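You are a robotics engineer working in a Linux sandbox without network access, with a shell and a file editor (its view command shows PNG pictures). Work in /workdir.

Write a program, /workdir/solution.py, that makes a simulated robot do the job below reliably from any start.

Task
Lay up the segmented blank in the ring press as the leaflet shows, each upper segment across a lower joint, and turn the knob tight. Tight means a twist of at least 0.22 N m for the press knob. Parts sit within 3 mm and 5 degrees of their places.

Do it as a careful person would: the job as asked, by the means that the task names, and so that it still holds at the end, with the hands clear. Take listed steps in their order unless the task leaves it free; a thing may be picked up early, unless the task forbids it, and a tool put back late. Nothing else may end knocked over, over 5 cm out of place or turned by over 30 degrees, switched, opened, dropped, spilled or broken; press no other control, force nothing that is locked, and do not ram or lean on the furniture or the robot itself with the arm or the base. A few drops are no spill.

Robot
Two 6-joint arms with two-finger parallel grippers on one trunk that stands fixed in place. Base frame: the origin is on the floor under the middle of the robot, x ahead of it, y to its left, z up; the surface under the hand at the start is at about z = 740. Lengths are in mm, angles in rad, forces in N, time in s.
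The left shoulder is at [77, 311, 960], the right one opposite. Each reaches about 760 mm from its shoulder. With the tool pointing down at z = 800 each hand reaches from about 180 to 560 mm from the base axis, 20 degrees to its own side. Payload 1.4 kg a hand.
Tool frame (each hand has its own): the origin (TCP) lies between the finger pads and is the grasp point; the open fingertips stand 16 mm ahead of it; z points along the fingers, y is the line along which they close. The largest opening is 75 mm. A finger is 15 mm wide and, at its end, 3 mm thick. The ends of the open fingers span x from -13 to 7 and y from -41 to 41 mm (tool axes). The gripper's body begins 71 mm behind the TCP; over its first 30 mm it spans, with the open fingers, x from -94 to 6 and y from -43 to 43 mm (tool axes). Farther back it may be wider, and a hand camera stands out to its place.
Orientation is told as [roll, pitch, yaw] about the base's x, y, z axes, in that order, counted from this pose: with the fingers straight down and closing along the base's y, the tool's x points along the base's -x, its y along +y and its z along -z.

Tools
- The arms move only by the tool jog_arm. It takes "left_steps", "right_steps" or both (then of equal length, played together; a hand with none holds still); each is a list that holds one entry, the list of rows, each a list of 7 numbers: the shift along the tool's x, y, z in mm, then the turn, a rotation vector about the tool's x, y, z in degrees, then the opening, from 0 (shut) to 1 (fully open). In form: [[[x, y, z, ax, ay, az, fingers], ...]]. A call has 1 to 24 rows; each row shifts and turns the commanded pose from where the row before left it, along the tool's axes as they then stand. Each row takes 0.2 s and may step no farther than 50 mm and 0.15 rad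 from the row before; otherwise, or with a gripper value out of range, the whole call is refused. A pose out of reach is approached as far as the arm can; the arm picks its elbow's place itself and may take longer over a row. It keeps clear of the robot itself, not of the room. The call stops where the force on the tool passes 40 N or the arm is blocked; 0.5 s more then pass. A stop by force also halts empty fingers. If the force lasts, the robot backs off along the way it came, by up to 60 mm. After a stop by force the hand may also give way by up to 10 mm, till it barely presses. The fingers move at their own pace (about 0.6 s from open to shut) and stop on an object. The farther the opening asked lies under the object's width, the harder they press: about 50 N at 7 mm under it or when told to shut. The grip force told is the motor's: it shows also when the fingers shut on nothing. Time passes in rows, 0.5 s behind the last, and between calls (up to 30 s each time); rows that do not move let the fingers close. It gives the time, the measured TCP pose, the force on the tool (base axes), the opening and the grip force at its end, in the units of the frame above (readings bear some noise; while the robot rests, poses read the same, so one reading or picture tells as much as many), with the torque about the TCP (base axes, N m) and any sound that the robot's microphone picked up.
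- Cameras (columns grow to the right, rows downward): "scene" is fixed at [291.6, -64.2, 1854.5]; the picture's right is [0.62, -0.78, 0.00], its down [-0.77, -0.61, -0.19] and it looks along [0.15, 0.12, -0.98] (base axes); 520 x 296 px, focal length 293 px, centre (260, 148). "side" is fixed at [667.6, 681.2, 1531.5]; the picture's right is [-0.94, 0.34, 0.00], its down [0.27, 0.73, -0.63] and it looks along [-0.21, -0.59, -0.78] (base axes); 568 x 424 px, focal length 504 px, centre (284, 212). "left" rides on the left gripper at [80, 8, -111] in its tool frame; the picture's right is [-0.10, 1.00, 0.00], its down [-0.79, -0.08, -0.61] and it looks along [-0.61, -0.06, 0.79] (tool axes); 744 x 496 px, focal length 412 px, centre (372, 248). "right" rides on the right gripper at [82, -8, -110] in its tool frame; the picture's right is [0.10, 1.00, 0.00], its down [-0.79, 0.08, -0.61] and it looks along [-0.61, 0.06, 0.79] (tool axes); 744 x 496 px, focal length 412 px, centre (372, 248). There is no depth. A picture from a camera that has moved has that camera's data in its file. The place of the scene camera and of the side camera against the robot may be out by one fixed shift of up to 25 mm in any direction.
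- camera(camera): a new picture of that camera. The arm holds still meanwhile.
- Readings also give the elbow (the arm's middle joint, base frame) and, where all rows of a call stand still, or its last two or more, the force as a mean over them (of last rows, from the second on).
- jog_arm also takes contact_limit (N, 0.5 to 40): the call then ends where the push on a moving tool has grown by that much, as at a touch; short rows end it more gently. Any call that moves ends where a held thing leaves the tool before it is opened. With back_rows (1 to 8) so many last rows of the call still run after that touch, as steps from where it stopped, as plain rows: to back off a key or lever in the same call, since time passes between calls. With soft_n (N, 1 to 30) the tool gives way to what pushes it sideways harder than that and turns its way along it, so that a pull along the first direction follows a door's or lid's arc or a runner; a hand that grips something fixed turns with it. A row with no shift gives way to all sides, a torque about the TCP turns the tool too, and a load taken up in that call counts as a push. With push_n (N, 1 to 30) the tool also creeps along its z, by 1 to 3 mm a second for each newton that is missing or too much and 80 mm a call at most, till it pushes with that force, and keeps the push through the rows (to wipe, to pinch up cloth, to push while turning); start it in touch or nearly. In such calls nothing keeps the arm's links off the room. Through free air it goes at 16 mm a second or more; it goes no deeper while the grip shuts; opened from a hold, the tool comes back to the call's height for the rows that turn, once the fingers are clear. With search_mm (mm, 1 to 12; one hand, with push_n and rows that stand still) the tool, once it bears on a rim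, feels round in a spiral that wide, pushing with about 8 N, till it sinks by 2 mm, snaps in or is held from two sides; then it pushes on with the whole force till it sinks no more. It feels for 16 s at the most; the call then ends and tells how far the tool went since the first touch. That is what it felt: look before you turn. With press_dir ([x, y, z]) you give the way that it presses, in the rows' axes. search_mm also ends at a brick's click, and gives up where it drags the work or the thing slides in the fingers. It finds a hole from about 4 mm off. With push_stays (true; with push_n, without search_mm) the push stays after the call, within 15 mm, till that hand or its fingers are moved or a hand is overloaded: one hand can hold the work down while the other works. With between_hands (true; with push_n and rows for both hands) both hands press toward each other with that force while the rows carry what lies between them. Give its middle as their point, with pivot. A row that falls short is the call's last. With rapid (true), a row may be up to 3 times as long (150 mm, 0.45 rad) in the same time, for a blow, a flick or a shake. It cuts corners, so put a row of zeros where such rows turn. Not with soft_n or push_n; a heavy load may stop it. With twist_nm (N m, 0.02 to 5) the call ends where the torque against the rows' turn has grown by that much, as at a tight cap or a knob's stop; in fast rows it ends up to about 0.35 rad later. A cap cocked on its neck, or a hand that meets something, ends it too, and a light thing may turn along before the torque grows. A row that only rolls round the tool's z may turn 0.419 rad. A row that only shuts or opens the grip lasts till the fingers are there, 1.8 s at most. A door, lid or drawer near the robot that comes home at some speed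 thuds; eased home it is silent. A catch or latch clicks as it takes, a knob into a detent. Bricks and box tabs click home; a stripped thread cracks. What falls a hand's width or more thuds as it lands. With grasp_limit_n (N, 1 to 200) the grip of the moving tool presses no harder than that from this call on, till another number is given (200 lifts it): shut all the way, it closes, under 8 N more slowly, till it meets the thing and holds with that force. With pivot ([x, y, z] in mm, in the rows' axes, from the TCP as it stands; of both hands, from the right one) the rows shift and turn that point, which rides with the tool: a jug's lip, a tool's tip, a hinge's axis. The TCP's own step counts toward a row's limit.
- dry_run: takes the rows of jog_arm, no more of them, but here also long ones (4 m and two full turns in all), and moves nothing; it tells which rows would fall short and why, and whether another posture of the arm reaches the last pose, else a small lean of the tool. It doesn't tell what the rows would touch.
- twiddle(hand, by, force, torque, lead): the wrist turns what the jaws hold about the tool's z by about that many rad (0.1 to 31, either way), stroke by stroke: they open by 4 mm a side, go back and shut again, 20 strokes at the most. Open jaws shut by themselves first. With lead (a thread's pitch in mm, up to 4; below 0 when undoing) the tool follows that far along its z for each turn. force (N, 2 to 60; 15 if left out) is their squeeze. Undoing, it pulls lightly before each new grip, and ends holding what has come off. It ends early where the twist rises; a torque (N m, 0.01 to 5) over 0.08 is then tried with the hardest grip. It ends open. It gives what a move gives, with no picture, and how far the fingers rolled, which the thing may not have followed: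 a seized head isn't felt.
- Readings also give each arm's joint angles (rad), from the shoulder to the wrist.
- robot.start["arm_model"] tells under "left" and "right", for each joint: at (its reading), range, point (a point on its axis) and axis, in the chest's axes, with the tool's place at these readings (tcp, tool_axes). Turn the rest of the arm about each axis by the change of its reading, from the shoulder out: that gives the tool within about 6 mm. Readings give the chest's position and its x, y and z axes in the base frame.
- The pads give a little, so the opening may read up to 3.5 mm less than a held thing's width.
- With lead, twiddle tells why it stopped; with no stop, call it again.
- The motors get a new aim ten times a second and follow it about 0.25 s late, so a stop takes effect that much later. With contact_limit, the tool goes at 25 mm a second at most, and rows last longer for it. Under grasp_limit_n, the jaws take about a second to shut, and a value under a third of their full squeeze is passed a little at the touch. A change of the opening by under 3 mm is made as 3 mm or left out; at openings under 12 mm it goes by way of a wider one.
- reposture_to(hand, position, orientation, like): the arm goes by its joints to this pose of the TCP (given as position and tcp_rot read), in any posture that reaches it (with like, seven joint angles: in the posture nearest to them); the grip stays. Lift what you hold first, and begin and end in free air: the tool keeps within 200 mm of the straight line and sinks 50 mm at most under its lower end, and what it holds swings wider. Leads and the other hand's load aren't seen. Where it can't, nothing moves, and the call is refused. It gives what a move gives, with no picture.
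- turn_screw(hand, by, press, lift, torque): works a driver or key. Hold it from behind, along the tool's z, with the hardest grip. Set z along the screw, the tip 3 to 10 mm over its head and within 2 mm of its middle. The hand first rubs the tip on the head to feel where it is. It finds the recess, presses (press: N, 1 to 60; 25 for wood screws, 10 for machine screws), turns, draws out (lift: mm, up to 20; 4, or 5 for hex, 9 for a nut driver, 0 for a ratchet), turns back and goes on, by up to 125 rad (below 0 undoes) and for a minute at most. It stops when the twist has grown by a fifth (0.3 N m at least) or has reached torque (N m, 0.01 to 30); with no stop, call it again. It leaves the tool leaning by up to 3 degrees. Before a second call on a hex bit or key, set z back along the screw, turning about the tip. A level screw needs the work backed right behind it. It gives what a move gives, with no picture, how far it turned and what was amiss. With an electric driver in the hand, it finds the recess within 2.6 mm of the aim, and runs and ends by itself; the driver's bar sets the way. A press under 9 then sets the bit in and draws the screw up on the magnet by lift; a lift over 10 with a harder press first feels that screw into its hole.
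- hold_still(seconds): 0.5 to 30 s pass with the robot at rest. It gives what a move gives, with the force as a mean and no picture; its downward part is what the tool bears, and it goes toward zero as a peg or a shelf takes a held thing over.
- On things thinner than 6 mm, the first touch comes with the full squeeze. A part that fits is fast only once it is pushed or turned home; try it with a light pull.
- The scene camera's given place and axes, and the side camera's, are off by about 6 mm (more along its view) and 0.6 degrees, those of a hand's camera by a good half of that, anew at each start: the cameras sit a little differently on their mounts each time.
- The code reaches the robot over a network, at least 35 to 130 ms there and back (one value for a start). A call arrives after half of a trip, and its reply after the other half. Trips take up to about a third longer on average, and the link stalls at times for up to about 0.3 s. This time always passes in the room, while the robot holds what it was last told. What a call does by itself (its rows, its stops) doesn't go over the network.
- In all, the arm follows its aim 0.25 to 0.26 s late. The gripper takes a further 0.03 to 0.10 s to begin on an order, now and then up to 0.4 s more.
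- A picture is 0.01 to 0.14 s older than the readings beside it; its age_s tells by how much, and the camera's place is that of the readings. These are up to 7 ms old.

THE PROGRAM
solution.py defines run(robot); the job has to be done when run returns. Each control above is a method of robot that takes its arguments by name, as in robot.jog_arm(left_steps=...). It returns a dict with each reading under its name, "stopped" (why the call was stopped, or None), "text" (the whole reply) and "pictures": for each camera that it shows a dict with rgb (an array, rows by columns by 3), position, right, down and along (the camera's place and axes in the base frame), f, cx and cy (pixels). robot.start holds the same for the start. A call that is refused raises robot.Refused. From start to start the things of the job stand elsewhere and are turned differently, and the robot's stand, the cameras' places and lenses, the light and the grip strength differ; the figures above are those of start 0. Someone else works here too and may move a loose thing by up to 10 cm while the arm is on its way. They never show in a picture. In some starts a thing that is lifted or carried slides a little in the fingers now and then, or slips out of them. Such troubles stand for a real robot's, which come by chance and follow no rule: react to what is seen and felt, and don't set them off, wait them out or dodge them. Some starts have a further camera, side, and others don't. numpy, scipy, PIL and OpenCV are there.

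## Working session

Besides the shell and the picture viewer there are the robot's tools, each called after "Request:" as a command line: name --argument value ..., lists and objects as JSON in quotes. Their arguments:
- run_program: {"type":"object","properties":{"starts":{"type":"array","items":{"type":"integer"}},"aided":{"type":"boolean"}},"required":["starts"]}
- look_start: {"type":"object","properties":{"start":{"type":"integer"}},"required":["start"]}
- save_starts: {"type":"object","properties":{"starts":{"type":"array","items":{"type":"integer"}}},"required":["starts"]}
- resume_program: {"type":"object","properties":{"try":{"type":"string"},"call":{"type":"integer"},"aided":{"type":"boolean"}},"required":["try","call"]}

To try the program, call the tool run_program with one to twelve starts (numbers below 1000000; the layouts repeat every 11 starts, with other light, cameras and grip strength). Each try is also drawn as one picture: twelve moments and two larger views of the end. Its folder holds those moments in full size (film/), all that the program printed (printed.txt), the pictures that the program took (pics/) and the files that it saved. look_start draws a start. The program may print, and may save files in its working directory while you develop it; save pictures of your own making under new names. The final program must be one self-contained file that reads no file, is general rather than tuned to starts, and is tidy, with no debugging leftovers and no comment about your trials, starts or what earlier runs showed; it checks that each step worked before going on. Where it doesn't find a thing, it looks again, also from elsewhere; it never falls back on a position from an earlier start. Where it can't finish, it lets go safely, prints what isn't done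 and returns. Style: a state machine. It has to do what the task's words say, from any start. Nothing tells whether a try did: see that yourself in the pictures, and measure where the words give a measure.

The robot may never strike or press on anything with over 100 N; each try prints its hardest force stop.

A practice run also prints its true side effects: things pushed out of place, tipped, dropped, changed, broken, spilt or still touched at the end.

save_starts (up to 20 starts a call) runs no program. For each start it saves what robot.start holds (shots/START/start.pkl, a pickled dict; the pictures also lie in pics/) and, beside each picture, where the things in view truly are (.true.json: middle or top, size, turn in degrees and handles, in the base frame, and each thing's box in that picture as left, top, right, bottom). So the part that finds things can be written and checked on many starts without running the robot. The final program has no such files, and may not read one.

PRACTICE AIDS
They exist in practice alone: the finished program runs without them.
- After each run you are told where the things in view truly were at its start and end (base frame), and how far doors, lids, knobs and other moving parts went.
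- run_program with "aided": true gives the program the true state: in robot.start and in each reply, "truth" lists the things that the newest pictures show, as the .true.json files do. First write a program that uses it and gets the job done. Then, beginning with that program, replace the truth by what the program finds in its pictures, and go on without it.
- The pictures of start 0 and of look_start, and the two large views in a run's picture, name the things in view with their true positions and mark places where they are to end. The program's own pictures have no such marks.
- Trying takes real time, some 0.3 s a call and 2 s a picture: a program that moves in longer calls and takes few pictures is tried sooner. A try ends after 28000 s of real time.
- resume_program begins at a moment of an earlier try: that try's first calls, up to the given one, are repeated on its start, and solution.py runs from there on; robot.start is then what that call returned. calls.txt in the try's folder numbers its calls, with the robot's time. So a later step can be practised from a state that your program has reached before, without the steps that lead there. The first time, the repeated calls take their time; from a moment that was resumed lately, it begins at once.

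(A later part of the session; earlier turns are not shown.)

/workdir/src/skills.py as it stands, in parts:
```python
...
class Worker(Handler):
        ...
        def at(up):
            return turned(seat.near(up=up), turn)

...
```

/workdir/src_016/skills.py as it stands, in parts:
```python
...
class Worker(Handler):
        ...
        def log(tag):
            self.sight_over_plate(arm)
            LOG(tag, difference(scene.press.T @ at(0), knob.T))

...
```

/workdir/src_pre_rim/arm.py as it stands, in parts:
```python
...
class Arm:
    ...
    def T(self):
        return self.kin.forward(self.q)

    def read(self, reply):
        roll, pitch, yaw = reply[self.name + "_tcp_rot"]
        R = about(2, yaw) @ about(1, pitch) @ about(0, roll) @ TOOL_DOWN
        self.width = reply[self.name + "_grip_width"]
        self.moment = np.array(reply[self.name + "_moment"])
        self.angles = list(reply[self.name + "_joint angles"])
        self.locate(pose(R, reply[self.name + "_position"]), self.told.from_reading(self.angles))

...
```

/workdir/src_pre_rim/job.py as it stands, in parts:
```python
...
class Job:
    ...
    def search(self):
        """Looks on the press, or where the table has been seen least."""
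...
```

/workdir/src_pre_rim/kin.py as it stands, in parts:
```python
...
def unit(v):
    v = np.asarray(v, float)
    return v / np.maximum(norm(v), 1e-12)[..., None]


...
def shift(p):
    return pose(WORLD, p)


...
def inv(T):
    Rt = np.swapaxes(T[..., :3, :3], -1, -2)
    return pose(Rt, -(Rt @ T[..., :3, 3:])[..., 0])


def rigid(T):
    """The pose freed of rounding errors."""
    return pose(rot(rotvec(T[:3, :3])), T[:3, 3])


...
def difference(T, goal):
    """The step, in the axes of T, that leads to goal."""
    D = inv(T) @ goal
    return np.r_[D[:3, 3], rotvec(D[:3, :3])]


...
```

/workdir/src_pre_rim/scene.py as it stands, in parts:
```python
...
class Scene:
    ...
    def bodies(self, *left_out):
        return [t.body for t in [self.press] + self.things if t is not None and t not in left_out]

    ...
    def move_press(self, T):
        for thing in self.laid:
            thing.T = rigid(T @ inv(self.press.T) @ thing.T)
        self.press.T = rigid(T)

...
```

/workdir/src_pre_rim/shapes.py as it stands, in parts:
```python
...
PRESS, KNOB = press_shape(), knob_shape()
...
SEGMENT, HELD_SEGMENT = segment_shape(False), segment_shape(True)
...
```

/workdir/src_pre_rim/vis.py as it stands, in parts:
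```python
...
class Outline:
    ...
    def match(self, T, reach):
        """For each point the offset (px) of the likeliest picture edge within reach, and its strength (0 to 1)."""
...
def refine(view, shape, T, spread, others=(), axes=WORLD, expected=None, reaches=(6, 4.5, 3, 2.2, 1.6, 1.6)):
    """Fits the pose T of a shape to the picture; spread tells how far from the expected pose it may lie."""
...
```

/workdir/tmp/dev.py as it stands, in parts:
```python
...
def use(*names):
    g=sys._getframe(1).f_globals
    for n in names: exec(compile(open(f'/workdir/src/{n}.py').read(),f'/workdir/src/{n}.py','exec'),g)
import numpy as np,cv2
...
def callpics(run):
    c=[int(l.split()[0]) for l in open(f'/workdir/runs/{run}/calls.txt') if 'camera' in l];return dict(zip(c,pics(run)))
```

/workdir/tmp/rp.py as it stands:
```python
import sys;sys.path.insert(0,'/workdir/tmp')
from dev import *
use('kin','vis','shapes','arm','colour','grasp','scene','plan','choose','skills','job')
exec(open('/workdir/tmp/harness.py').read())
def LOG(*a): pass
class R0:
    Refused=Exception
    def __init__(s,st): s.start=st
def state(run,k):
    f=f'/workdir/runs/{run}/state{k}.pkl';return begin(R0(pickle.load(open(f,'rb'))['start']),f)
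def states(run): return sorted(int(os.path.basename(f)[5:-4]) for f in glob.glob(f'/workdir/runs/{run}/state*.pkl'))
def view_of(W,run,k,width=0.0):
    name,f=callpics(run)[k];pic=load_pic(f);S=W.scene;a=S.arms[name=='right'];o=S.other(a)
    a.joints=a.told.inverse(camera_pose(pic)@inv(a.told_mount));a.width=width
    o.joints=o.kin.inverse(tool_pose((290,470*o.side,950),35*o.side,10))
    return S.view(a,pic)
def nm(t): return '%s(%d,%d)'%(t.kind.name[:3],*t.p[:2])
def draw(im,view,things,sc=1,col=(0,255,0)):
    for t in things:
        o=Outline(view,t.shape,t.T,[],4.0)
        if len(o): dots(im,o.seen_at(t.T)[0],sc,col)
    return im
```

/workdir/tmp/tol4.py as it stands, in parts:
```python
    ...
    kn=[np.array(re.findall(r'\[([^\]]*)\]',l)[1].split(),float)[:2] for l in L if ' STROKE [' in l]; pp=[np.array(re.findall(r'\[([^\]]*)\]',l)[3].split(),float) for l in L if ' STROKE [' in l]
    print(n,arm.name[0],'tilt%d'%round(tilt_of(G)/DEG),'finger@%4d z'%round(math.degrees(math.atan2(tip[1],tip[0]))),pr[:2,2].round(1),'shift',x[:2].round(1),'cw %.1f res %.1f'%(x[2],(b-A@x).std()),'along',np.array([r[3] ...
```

```bash
cd /workdir/tmp && cat > tc.py <<'EOF'
from rp import *
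def course(R):
    L=open(f'../runs/{R}/log.txt').read().split('\n')
    k=int([l for l in L if 'state tighten' in l][0][1:].split()[0]);W=state(R,k);S=W.scene
    i0=max(i for i,l in enumerate(L) if 'state start_knob' in l)
    ups=sorted([t for t in S.laid if t.seat.layer==1],key=lambda t:math.atan2(t.seat.T[1,3],t.seat.T[0,3])%(2*math.pi))
    rel={t:inv(S.press.T)@t.T for t in ups};out=[R]
    out.append(' '*22+' | '.join('%4.1f,%4.1f'%tuple(difference(t.seat.T,rel[t])[:2]) for t in ups))
    turned=0;pics=callpics(R);done=set()
    for l in L[i0:]:
        m=re.match(r'\[(\d+) (\d+)s\] (\w+) (.*)',l)
        if not m: continue
        if m[3]=='STROKE': turned=int(re.search(r'\] -?\d+ (\d+) \[',l)[1])
        if m[3] in('STEADY','again'): out.append(l)
        if m[3]=='plate' and int(m[1]) not in done:
            c=int(m[1]);done.add(c);v=view_of(W,R,c,56.0 if c>k else 36.0)
            p=search(v,PRESS,list(turned(S.press.T,(0,-3,3))),22,(9,9,4,1.5,1.5,5),S.bodies(S.press));S.move_press(p.T)
            for t in ups: t.T=p.T@rel[t]
            cells=[]
            for t in ups:
                ax=(p.T@t.seat.T)[:3,:3]
                r=max((refine(v,SEGMENT,t.T@shift((a,d,0)),(1.5,2,.1,.1,.1,2),S.bodies(t),ax,reaches=(4,3,2.2,1.6)) for a,d in((0,0),(1.5,0),(-1.5,0),(0,1.5))),key=lambda f:f.quality)
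                if r.quality>.5 and r.seen>.08:
                    t.T=r.T;rel[t]=rigid(inv(p.T)@r.T);cells.append('%4.1f,%4.1f'%tuple(difference(p.T@t.seat.T,r.T)[:2]))
                else: cells.append(' '*9)
            out.append('%4d %4ds %4d q%.2f  '%(c,int(m[2]),turned,p.quality)+' | '.join(cells))
    return '\n'.join(out)
if __name__=='__main__':
    from multiprocessing import Pool
    with Pool(2) as P:
        for o in P.imap(course,sys.argv[1:]): print(o,flush=True)
EOF
time OMP_NUM_THREADS=1 python3 tc.py 044_start53 044_start55 044_start58 044_start62 033_start35 033_start37
```

```text
multiprocessing.pool.RemoteTraceback: 
"""
Traceback (most recent call last):
  File "/workdir/tmp/tc.py", line 17, in course
    p=search(v,PRESS,list(turned(S.press.T,(0,-3,3))),22,(9,9,4,1.5,1.5,5),S.bodies(S.press));S.move_press(p.T)
                          ~~~~~~^^^^^^^^^^^^^^^^^^^^
TypeError: 'int' object is not callable
"""

The above exception was the direct cause of the following exception:

Traceback (most recent call last):
  File "/workdir/tmp/tc.py", line 31, in <module>
    for o in P.imap(course,sys.argv[1:]): print(o,flush=True)
             ~~~~~~^^^^^^^^^^^^^^^^^^^^^
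TypeError: 'int' object is not callable

real	0m0.789s
user	0m0.593s
sys	0m0.128s
```

```bash
cd /workdir/tmp && sed -i 's/turned=0;pics/tn=0;pics/; s/: turned=int/: tn=int/; s/int(m\[2\]),turned,/int(m[2]),tn,/' tc.py && time OMP_NUM_THREADS=1 python3 tc.py 044_start53 044_start55 044_start58 044_start62 033_start35 033_start37
```

```text
044_start53
                      -0.8, 0.6 | -1.6, 0.5 | -0.4, 0.8 | -1.3, 1.4 | -0.2, 0.1 | -0.7, 0.8 |  0.2, 0.4 | -1.6,-0.2
 707 1087s    0 q0.91            |           | -0.5, 0.9 |           |           | -1.7, 0.8 |           |          
 709 1089s    0 q0.92            |           | -0.6, 0.9 | -1.0, 1.6 |           | -0.3, 0.8 |           |          
 711 1091s    0 q0.92            |           |           | -1.2, 1.3 |           | -0.4, 1.0 |           |          
[724 1123s] STEADY [-2.1 -0.6 -4.1] [2.9, 1.6, 9.4]
 727 1128s    0 q0.69            |           |           |           |           |           |           |          
 729 1131s    0 q0.88            |           | -0.7, 0.9 | -1.4, 1.8 |           | -0.4, 0.9 |           |          
 735 1143s  182 q0.88            |           | -0.6, 1.0 |           |           |           |           |          
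 741 1155s  304 q0.87            |           | -0.8, 1.0 |           |           | -2.5, 0.8 |           |          
 746 1167s  427 q0.86            |           | -0.8, 0.9 |  0.1, 2.0 |           | -1.6, 1.0 |           |          
 751 1178s  547 q0.88            |           |           |           |           | -2.3, 0.7 |           |          
 756 1189s  670 q0.86            |           |           | -1.2, 2.3 |           | -3.1, 0.8 |           |          
 761 1200s  789 q0.88            |           |           | -1.3, 2.0 |           | -2.1, 1.0 |           |          
 766 1211s  912 q0.88            |           | -0.5, 1.0 | -1.1, 2.0 |           | -1.8, 0.9 |           |          
 771 1222s 1034 q0.85            |           | -0.4, 0.9 | -0.9, 1.7 |           | -1.6, 0.9 |           |          
 776 1233s 1155 q0.88            |           | -0.5, 1.3 | -0.8, 2.1 |           | -2.0, 0.7 |           |          
 781 1245s 1277 q0.86            |           |           | -0.7, 2.1 |           | -1.9, 0.8 |           |          
 786 1256s 1398 q0.87            |           |           | -1.1, 2.1 |           | -2.1, 1.1 |           |          
 791 1267s 1521 q0.85            |           | -0.5, 1.3 | -0.8, 2.6 |           | -1.1, 0.7 |           |          
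 796 1279s 1642 q0.89            |           | -0.7, 1.2 | -1.0, 2.7 |           | -1.4, 0.8 |           |          
 802 1295s 1765 q0.87            |           |           | -1.0, 2.2 |           | -1.5, 1.0 |           |          
 808 1312s 1884 q0.89            |           |           | -0.6, 2.2 |           | -1.6, 0.7 |           |          
 814 1330s 2006 q0.90            |           | -0.1, 0.6 | -1.0, 2.0 |           | -0.9, 0.9 |           |          
[817 1337s] again 0.11 37.10
044_start55
                       0.9,-0.7 | -1.4, 0.7 | -0.4, 0.5 | -1.6, 0.4 | -0.5, 1.2 |  0.6, 0.2 | -0.9, 0.7 |  0.1, 1.6
 712 1178s    0 q0.00            |           |           |           |           |           | -1.9, 1.8 |          
 714 1180s    0 q0.00            |           |           |           |           |           |           |          
 717 1183s    0 q0.00            |           |           |           |           |           | -1.4, 1.8 |          
[731 1216s] STEADY [-5.3  1.  -5.9] [4.7, -0.3, 8.3]
 734 1222s    0 q0.79            |           |           |           |           |           |           |          
 736 1224s    0 q0.87            |           | -2.4, 0.5 |           |           |  0.8,-0.0 | -0.2, 0.7 |          
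 742 1237s  182 q0.88            |           |           |           |           |           |  1.1, 0.3 |          
 748 1250s  302 q0.88            |           |           |           |           |           |  1.4, 0.2 |          
 754 1262s  426 q0.88            |           |           | -2.0, 0.2 |           |           |  0.1, 0.3 |          
 759 1274s  547 q0.84            |           |           |           |           |  0.4, 1.4 |  0.3, 1.6 |          
 764 1285s  669 q0.88            |           |           |           |           |  0.7, 1.1 |  1.5, 0.4 |          
 769 1297s  790 q0.88            |           |           |           |           |           |  1.2, 0.3 |          
 774 1308s  910 q0.86            |           |           |           |           |  1.4, 0.8 |  2.1,-0.1 |          
 780 1321s 1034 q0.88            |           |           |           |           |  2.8, 0.1 |  2.2,-0.1 |          
 785 1332s 1153 q0.89            |           |           |           |           |  3.1,-0.1 |  2.1,-0.1 |          
 791 1344s 1277 q0.88            |           | -2.1, 0.3 |           |           |  2.9,-0.3 |  2.3,-0.7 |          
 796 1355s 1396 q0.88            |           |           |           |           |           |  2.3,-0.4 |          
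 802 1369s 1522 q0.87            |           | -0.7, 0.7 | -1.8, 0.9 |           |  2.8,-0.7 |  2.1,-0.9 |          
 807 1380s 1643 q0.87            |           |           |           |           |           |  2.3,-0.7 |          
 813 1396s 1764 q0.87            |           |           |           |           |  2.5,-0.5 |  2.2,-1.1 |          
 819 1412s 1885 q0.88            |           |           |           |           |  2.2,-0.6 |  3.0,-1.7 |          
 825 1430s 2006 q0.90            |           |           |           |           |           |  2.4,-0.8 |          
[828 1441s] again 17.67 37.40
 832 1445s 2025 q0.45            |           |           |           |           |           |           |          
 839 1462s 2131 q0.75            |           |           |           |           |           |  0.6,-0.2 |          
[844 1471s] again 0.72 37.10
044_start58
                      -0.3, 0.2 | -0.1,-0.3 |  0.8, 0.8 |  0.4, 0.6 |  1.4, 0.7 | -1.3, 1.5 |  0.2, 1.1 | -1.1, 0.3
 853 1367s    0 q0.81            |           |           |           |           |           |           |          
 855 1369s    0 q0.85            |           |           |  1.2, 1.1 |           |           |           |          
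 857 1371s    0 q0.87            |           |           |  1.0, 0.9 |           |           |           |          
[870 1403s] STEADY [-3.1  1.7 -7.8] [-0.6, -0.6, 8.4]
 873 1408s    0 q0.55            |           |           |           |           |           |           |          
 875 1411s    0 q0.58            |           |           |  1.0, 0.4 |           |           |           |          
 880 1422s  181 q0.54            |           |           |  0.9, 0.4 |           |           |           |          
 886 1435s  302 q0.56            |           |           | -0.4,-0.0 |           |           |           |          
 891 1446s  425 q0.60            |           |           | -0.7,-0.1 |           |           |           |          
 896 1456s  545 q0.60            |           |           | -0.7,-0.1 |           |           |           |          
 901 1467s  667 q0.56            |           |           |  0.6, 0.1 |           |           |           |          
 906 1478s  790 q0.60            |           |           |  0.9,-0.2 |           |           |           |          
 911 1488s  909 q0.59            |           |           |  1.7,-0.2 |           |           |           |          
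 916 1499s 1032 q0.61            |           |           |  2.9, 0.1 |           |           |           |          
 921 1510s 1153 q0.62            |           |           |  4.9, 0.1 |           |           |           |          
 926 1521s 1276 q0.63            |           |           |  5.1,-0.3 |           |           |           |          
 931 1531s 1395 q0.60            |           | -0.9, 0.7 |  5.4, 0.1 |           |           |           |          
 936 1542s 1518 q0.62            |           |           |  6.4, 0.2 |           |           |           |          
 943 1556s 1640 q0.59            |           |           |  6.3, 0.1 |           |           |           |          
 949 1571s 1762 q0.62            |           |           |  7.1, 0.1 |           |           |           |          
 954 1586s 1881 q0.58            |           |           |  6.7, 0.1 |           |           |           |          
 961 1605s 2003 q0.59            |           |           |  6.2,-0.2 |           |           |           |          
[964 1615s] again 15.41 36.10
 968 1619s 2023 q0.44            |           |           |  4.8,-0.6 |           |           |           |          
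[972 1628s] again 0.28 37.50
044_start62
                      -1.0, 0.6 | -1.3, 0.7 | -0.2, 0.6 | -1.7, 0.6 | -0.7, 0.4 | -1.5, 0.9 | -0.7,-0.1 | -1.9, 0.1
 788 1183s    0 q0.76            |           |           |           |           |           |           |          
 790 1185s    0 q0.90            |           |           |           |           |           |           |          
 792 1186s    0 q0.89            |           | -1.4, 1.9 |           |           | -2.8, 1.0 |           |          
[806 1214s] STEADY [-0.6  3.  -4.1] [-1.1, 0.3, 7.8]
 810 1222s    0 q0.80            |           |           |           |           |           |           |          
 812 1224s    0 q0.85            |           |           |           |           |           |           |          
 819 1242s  142 q0.86            |           |           |           |           |           |           |          
 825 1254s  263 q0.86            |           |           |           | -2.2, 0.6 |           |           |          
 830 1265s  384 q0.86            |           |           |           | -3.8, 0.5 |           |           |          
 837 1278s  507 q0.85            |           |           |           | -5.3, 0.5 |           |           |          
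 842 1290s  629 q0.85            |           |           |           |           |           |           |          
 847 1300s  749 q0.86            |           |           |           |           |           |           |          
 852 1312s  872 q0.84            |           |           |           | -6.8, 0.5 |           |           |          
 857 1323s  992 q0.86            |           |           |           |           |           |           |          
 862 1334s 1115 q0.85            |           |           |           | -8.3, 0.6 |           |           |          
 868 1346s 1234 q0.85            |           |           |           | -6.8, 0.5 |           |           |          
 873 1357s 1357 q0.86            |           |           |           | -8.3, 0.5 |           |           |          
 878 1368s 1477 q0.86            |           |           |           | -9.8, 0.7 |           |           |          
 884 1381s 1599 q0.85            |           |           |           |           |           |           |          
 889 1392s 1721 q0.86            |           |           |           | -8.3, 0.4 |           |           |          
 895 1407s 1843 q0.87            |           |           |           | -6.8, 0.6 |           |           |          
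 902 1426s 1962 q0.87            |           |           |           |           |           |           |          
[907 1439s] again 17.10 36.70
 911 1444s 2004 q0.86            |           |           |           |           |           |           |          
[916 1456s] again 0.30 36.30
033_start35
                      -0.7, 1.1 | -1.3, 1.0 | -0.2,-0.2 |  0.5, 1.2 | -1.3, 0.5 |  0.1, 1.7 | -0.5, 1.0 |  0.5, 0.4
 720 1217s    0 q0.00            |           |           |           |           |           |           |          
 722 1219s    0 q0.00            |           |           |           |           |           | -0.3, 1.4 |          
 725 1222s    0 q0.00            |           |           |           |           |           |           |          
[739 1257s] STEADY [-3.2 -0.7 -7.9] [3.2, 0.7, 7.9]
 742 1262s    0 q0.66            |           |           | -0.2, 1.1 |           |           |           |          
 744 1265s    0 q0.66            |           |           | -1.6, 1.2 |           |           |           |          
 750 1277s  180 q0.70            |           |           | -1.8, 1.3 |           |           |           |          
 756 1290s  303 q0.61            |           |           | -1.5, 1.4 |           |           |           |          
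 761 1301s  427 q0.63            |           |           | -1.9, 1.4 |           |           |           |          
 766 1312s  547 q0.60            |           |           | -1.0, 0.6 |           |           |           |          
 771 1323s  670 q0.62            |           |           | -1.2, 1.4 |           |           |           |          
 776 1334s  791 q0.58            |           |           |  0.1, 1.5 |           |           |           |          
 781 1345s  914 q0.60            |           |           |  0.8, 1.9 |           |           |           |          
 786 1357s 1034 q0.61            |           |           |  2.7, 1.7 |           |           |           |          
 791 1368s 1157 q0.59            |           |           |  2.8, 1.3 |           |           |           |          
 796 1379s 1278 q0.58            |           |           |  2.7, 2.0 |           |           |           |          
 801 1390s 1401 q0.56            |           |           |  2.9, 2.0 |           |           |           |          
 806 1401s 1523 q0.58            |           |           |  2.9, 2.2 |           |           |           |          
 811 1412s 1645 q0.58            |           |           |  3.3, 2.2 |           |           |           |          
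 817 1427s 1768 q0.58            |           |           |  4.2, 1.7 |           |           |           |          
 822 1441s 1888 q0.58            |           |           |  4.4, 1.6 |           |           |           |          
 828 1458s 2010 q0.58            |           |           |  1.9, 1.4 |           |           |           |          
[831 1464s] again 3.93 36.20
033_start37
                       0.2, 0.6 | -1.0,-0.1 | -1.0,-0.3 | -1.1, 1.0 |  0.2, 0.8 |  1.4, 1.1 |  0.0, 1.0 | -1.0, 0.9
 763 1157s    0 q0.74            |           |           |           |           |           |           |          
 765 1159s    0 q0.84            |           |           |           |           |           |           |          
 767 1161s    0 q0.85            |           |           | -0.2, 1.2 |           |           |           |          
 776 1183s    0 q0.80            |           |           |           |           |           |           |          
 780 1188s    0 q0.85            |           |           |           |           |           |           |          
[793 1221s] STEADY [-2.3  0.  -6.5] [0.3, 0.7, 9.0]
 796 1226s    0 q0.47            |           |           |           |           |           |           |          
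 798 1229s    0 q0.44            |           |           | -1.1, 1.1 |           |           |           |          
 803 1240s  182 q0.46            |           |           |           |           |           |           |          
 809 1252s  302 q0.41            |           |           |  0.4, 0.2 |           |           |           |          
 814 1263s  425 q0.41            |           |           |           |           |           |           |          
 819 1274s  545 q0.31            |           |           |  0.4, 1.0 |           |           |           |          
 824 1284s  667 q0.37            |           |           |           |           |           |           |          
 829 1295s  787 q0.37            |           |           |           |           |           |           |          
 834 1306s  910 q0.31            |           |           |           |           |           |           |          
 839 1317s 1031 q0.36            |           |           |           |           |           |           |          
 844 1328s 1152 q0.35            |           |           |           |           |           |           |          
 849 1339s 1276 q0.36            |           |           |           |           |           |           |          
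 855 1351s 1396 q0.32            |           |           |  1.9, 0.7 |           |           |           |          
 861 1363s 1519 q0.37            |           |           |           |           |           |           |          
 866 1374s 1641 q0.32            |           |           |           |           |           |           |          
 872 1390s 1762 q0.33            |           |           |  0.4, 0.2 |           |           |           |          
 879 1408s 1882 q0.34            |           |           |  1.9, 0.2 |           |           |           |          
 885 1425s 2002 q0.35            |           |           |           |           |           |           |          
[888 1431s] again 1.61 36.90
real	0m16.279s
user	0m29.708s
sys	0m0.781s
```

```bash
cd /workdir/tmp && cat k8.py; python3 k8.py 044_start53:735,808 044_start55:742,819 033_start35:750,822 044_start62:825,895
```

```text
from rp import *
tiles=[]
for spec in sys.argv[1:]:
    run,ks=spec.split(':')
    cp=callpics(run)
    for k in map(int,ks.split(',')):
        im=np.ascontiguousarray(cv2.imread(cp[k][1])[::-1,::-1]) if isinstance(cp[k][1],str) and cp[k][1].endswith('png') else np.ascontiguousarray(np.array(load_pic(cp[k][1])['rgb'])[::-1,::-1,::-1])
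        im=im[130:430,220:520]; im=(255*(im/255.)**0.6).astype(np.uint8); im=cv2.resize(im,None,fx=1.6,fy=1.6,interpolation=cv2.INTER_CUBIC)
        cv2.putText(im,f'{run[-2:]}:{k}',(3,16),0,0.6,(0,255,255),2); tiles.append(im)
while len(tiles)%3: tiles.append(0*tiles[0])
cv2.imwrite('/workdir/tmp/m.png',np.vstack([np.hstack(tiles[i:i+3]) for i in range(0,len(tiles),3)]))
```

View /workdir/tmp/m.png

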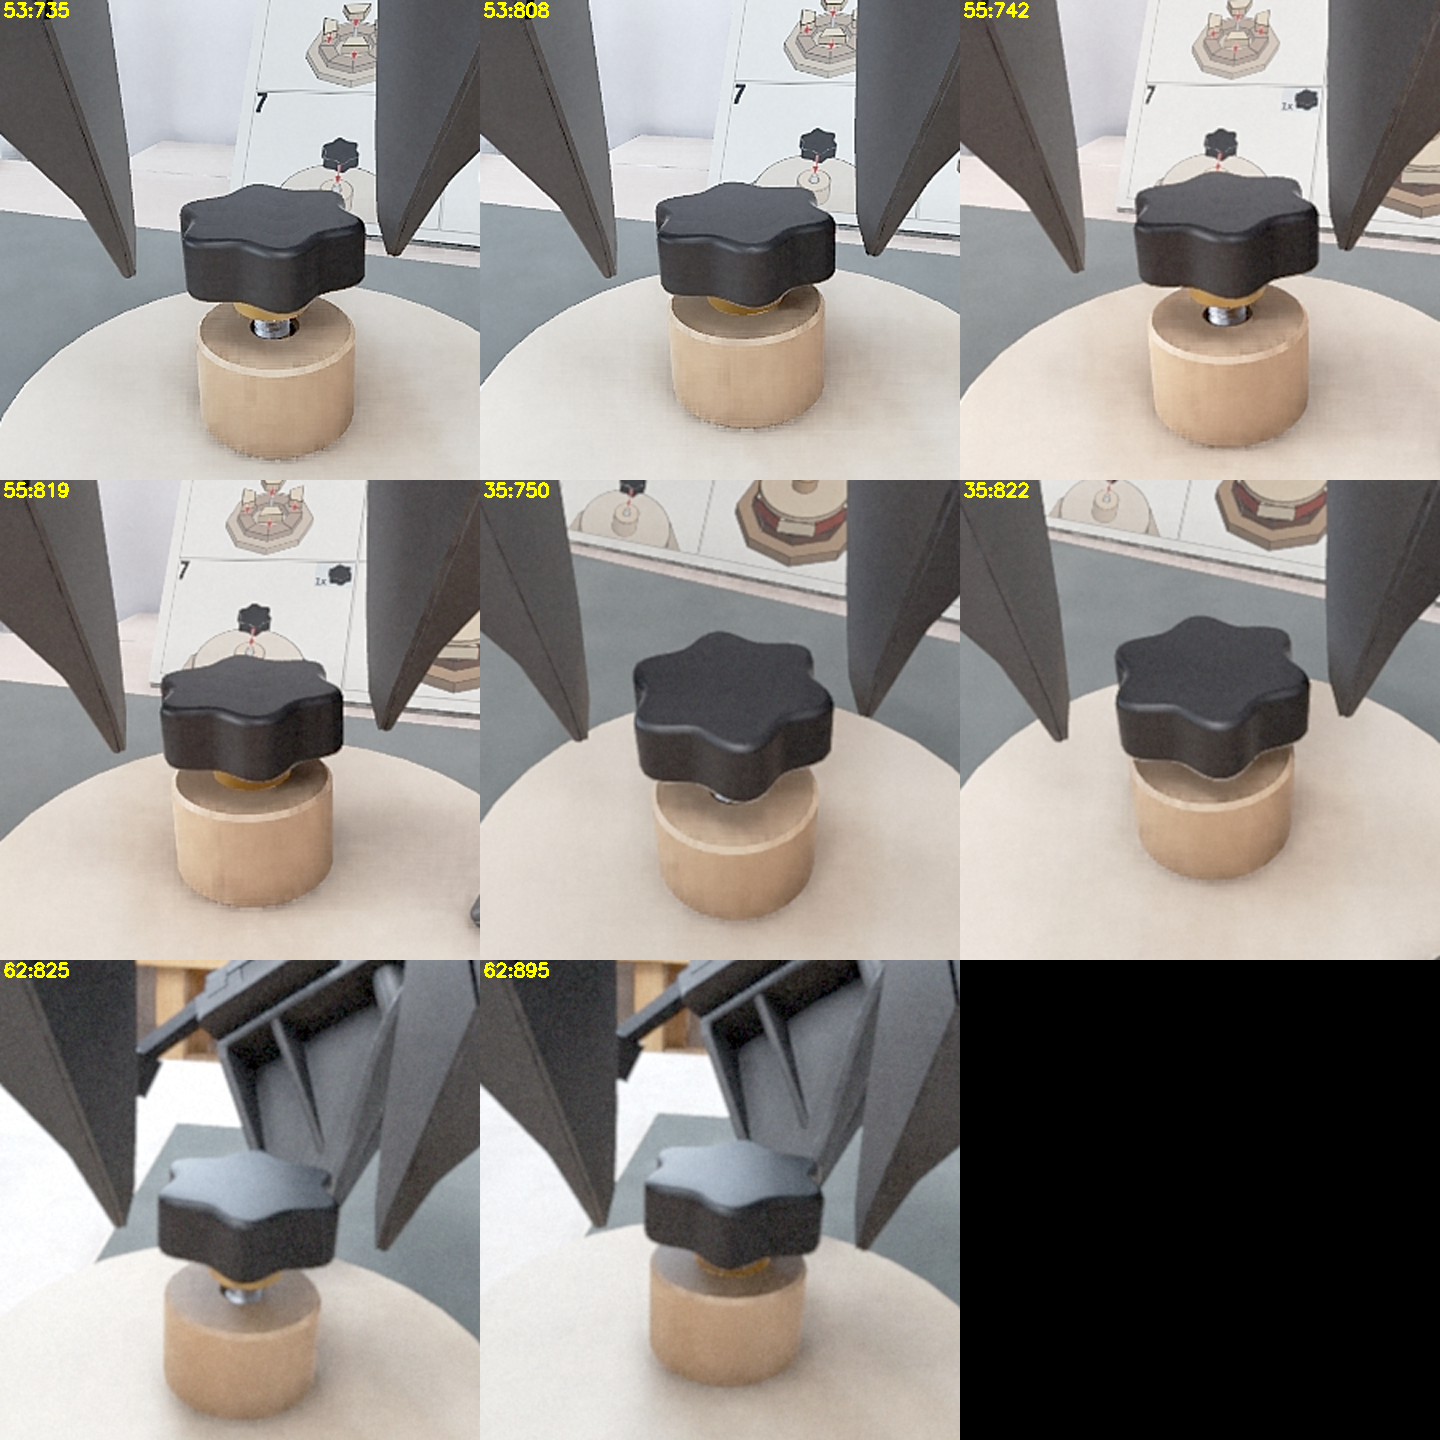

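```bash
cd /workdir/tmp && sed -e "s/^from rp import \*/import os; os.environ['SRC']='src_044B'\nfrom rp import */" tol4.py > tol5.py; grep -n "src" dev.py | head; python3 - <<'EOF'
s=open('/workdir/tmp/tol5.py').read()
s=s[:s.index("    print(n,arm.name[0]")]+'''    u=unit(tip[:2]);at=x[:2]+x[2]*np.array([u[1],-u[0]])
    st=[l for l in L if 'STEADY' in l][-1];o,F=[np.array(z.replace(',',' ').split(),float) for z in re.findall(r'\\[([^\\]]*)\\]',st)[1:3]]
    print(n,'finger@%4d'%round(math.degrees(math.atan2(tip[1],tip[0]))),'drag at finger',at.round(1),'-F',-F[:2],'offset',o,'opposite',(x[:2]-x[2]*np.array([u[1],-u[0]])).round(1))
'''
open('/workdir/tmp/tol5.py','w').write(s)
EOF
sed -i "s#/workdir/src/#/workdir/'+os.environ.get('SRC','src')+'/#" dev.py; grep -n "SRC" dev.py; head -5 dev.py
```

```text
6:    for n in names: exec(compile(open(f'/workdir/src/{n}.py').read(),f'/workdir/src/{n}.py','exec'),g)
6:    for n in names: exec(compile(open(f'/workdir/'+os.environ.get('SRC','src')+'/{n}.py').read(),f'/workdir/src/{n}.py','exec'),g)
import sys,os,pickle,glob,time,json
sys.path.insert(0,'/workdir/tmp')
from plot import panel,grid
def use(*names):
    g=sys._getframe(1).f_globals
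```

```bash
cd /workdir/tmp && sed -i "s#+'/{n}.py').read#+f'/{n}.py').read#" dev.py && python3 tol5.py
```

```text
35 finger@-105 drag at finger [0.2 0.2] -F [-3.2 -0.7] offset [-3.2 -0.7 -7.9] opposite [ 2.2 -0.4]
36 finger@-107 drag at finger [-0.5 -0.2] -F [-5.  -2.3] offset [-3.  -0.  -6.9] opposite [ 1.5 -0.8]
37 finger@-107 drag at finger [-0.8 -0.8] -F [-0.3 -0.7] offset [-2.3  0.  -6.5] opposite [ 1.6 -1.5]
38 finger@  53 drag at finger [-1.   0.8] -F [ 3.1 -0.4] offset [-1.4  1.1 -4.2] opposite [ 0.4 -0.2]
39 finger@ -42 drag at finger [-0.7 -1.4] -F [-2.2 -1.6] offset [-0.9 -0.  -6.3] opposite [ 0.3 -0.3]
40 finger@  55 drag at finger [ 0.2 -0.1] -F [ 2.4 -0.1] offset [-0.2  1.4 -4. ] opposite [-0.7  0.5]
42 finger@-126 drag at finger [-0.5 -0.6] -F [2.6 0.5] offset [-1.7 -0.4 -4.9] opposite [ 0.8 -1.5]
43 finger@ -54 drag at finger [-0.2  0.8] -F [2.9 0.3] offset [-2.1 -0.5 -6.7] opposite [0. 1.]
44 finger@-107 drag at finger [-0.3 -1.3] -F [-0.6 -0.1] offset [-0.4 -0.7 -5.1] opposite [ 0.4 -1.5]
45 finger@ 107 drag at finger [-0.   1.4] -F [ 0.3 -0.3] offset [-2.9  0.5 -5.6] opposite [-0.5  1.2]
53 finger@ -85 drag at finger [-3.6  0.1] -F [-2.9 -1.6] offset [-2.1 -0.6 -4.1] opposite [0.  0.4]
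54 finger@ -54 drag at finger [-1.1  0.5] -F [-1.1 -0.5] offset [-2.3 -3.  -5.9] opposite [-0.8  0.7]
55 finger@ -86 drag at finger [-2.8 -0.9] -F [-4.7  0.3] offset [-5.3  1.  -5.9] opposite [-0.  -0.7]
56 finger@  75 drag at finger [ 0.4 -0.6] -F [ 1.9 -1.3] offset [-2.8  0.  -4.8] opposite [-0.5 -0.4]
57 finger@-106 drag at finger [-0.2  0.6] -F [ 1.3 -0. ] offset [-1.4 -1.8 -7.9] opposite [-1.3  0.9]
58 finger@-106 drag at finger [ 0.8 -1.1] -F [0.6 0.6] offset [-3.1  1.7 -7.8] opposite [ 1.5 -1.3]
59 finger@-107 drag at finger [-0.9  0. ] -F [-0.5 -0. ] offset [-1.  -1.2 -7.3] opposite [ 0.6 -0.4]
60 finger@  76 drag at finger [-0.5 -0.7] -F [-1.   0.8] offset [-1.   1.9 -4.2] opposite [ 0.4 -0.9]
62 finger@  75 drag at finger [-1.5  1.1] -F [ 1.1 -0.3] offset [-0.6  3.  -4.1] opposite [-1.3  1.1]
63 finger@  55 drag at finger [-1.9  0.2] -F [-2.8  1.6] offset [-2.7  0.8 -4.5] opposite [-0.1 -1. ]
74 finger@ 127 drag at finger [0.7 0.3] -F [ 1.8 -0.5] offset [-2.   0.6 -6.2] opposite [-0.1 -0.3]
```

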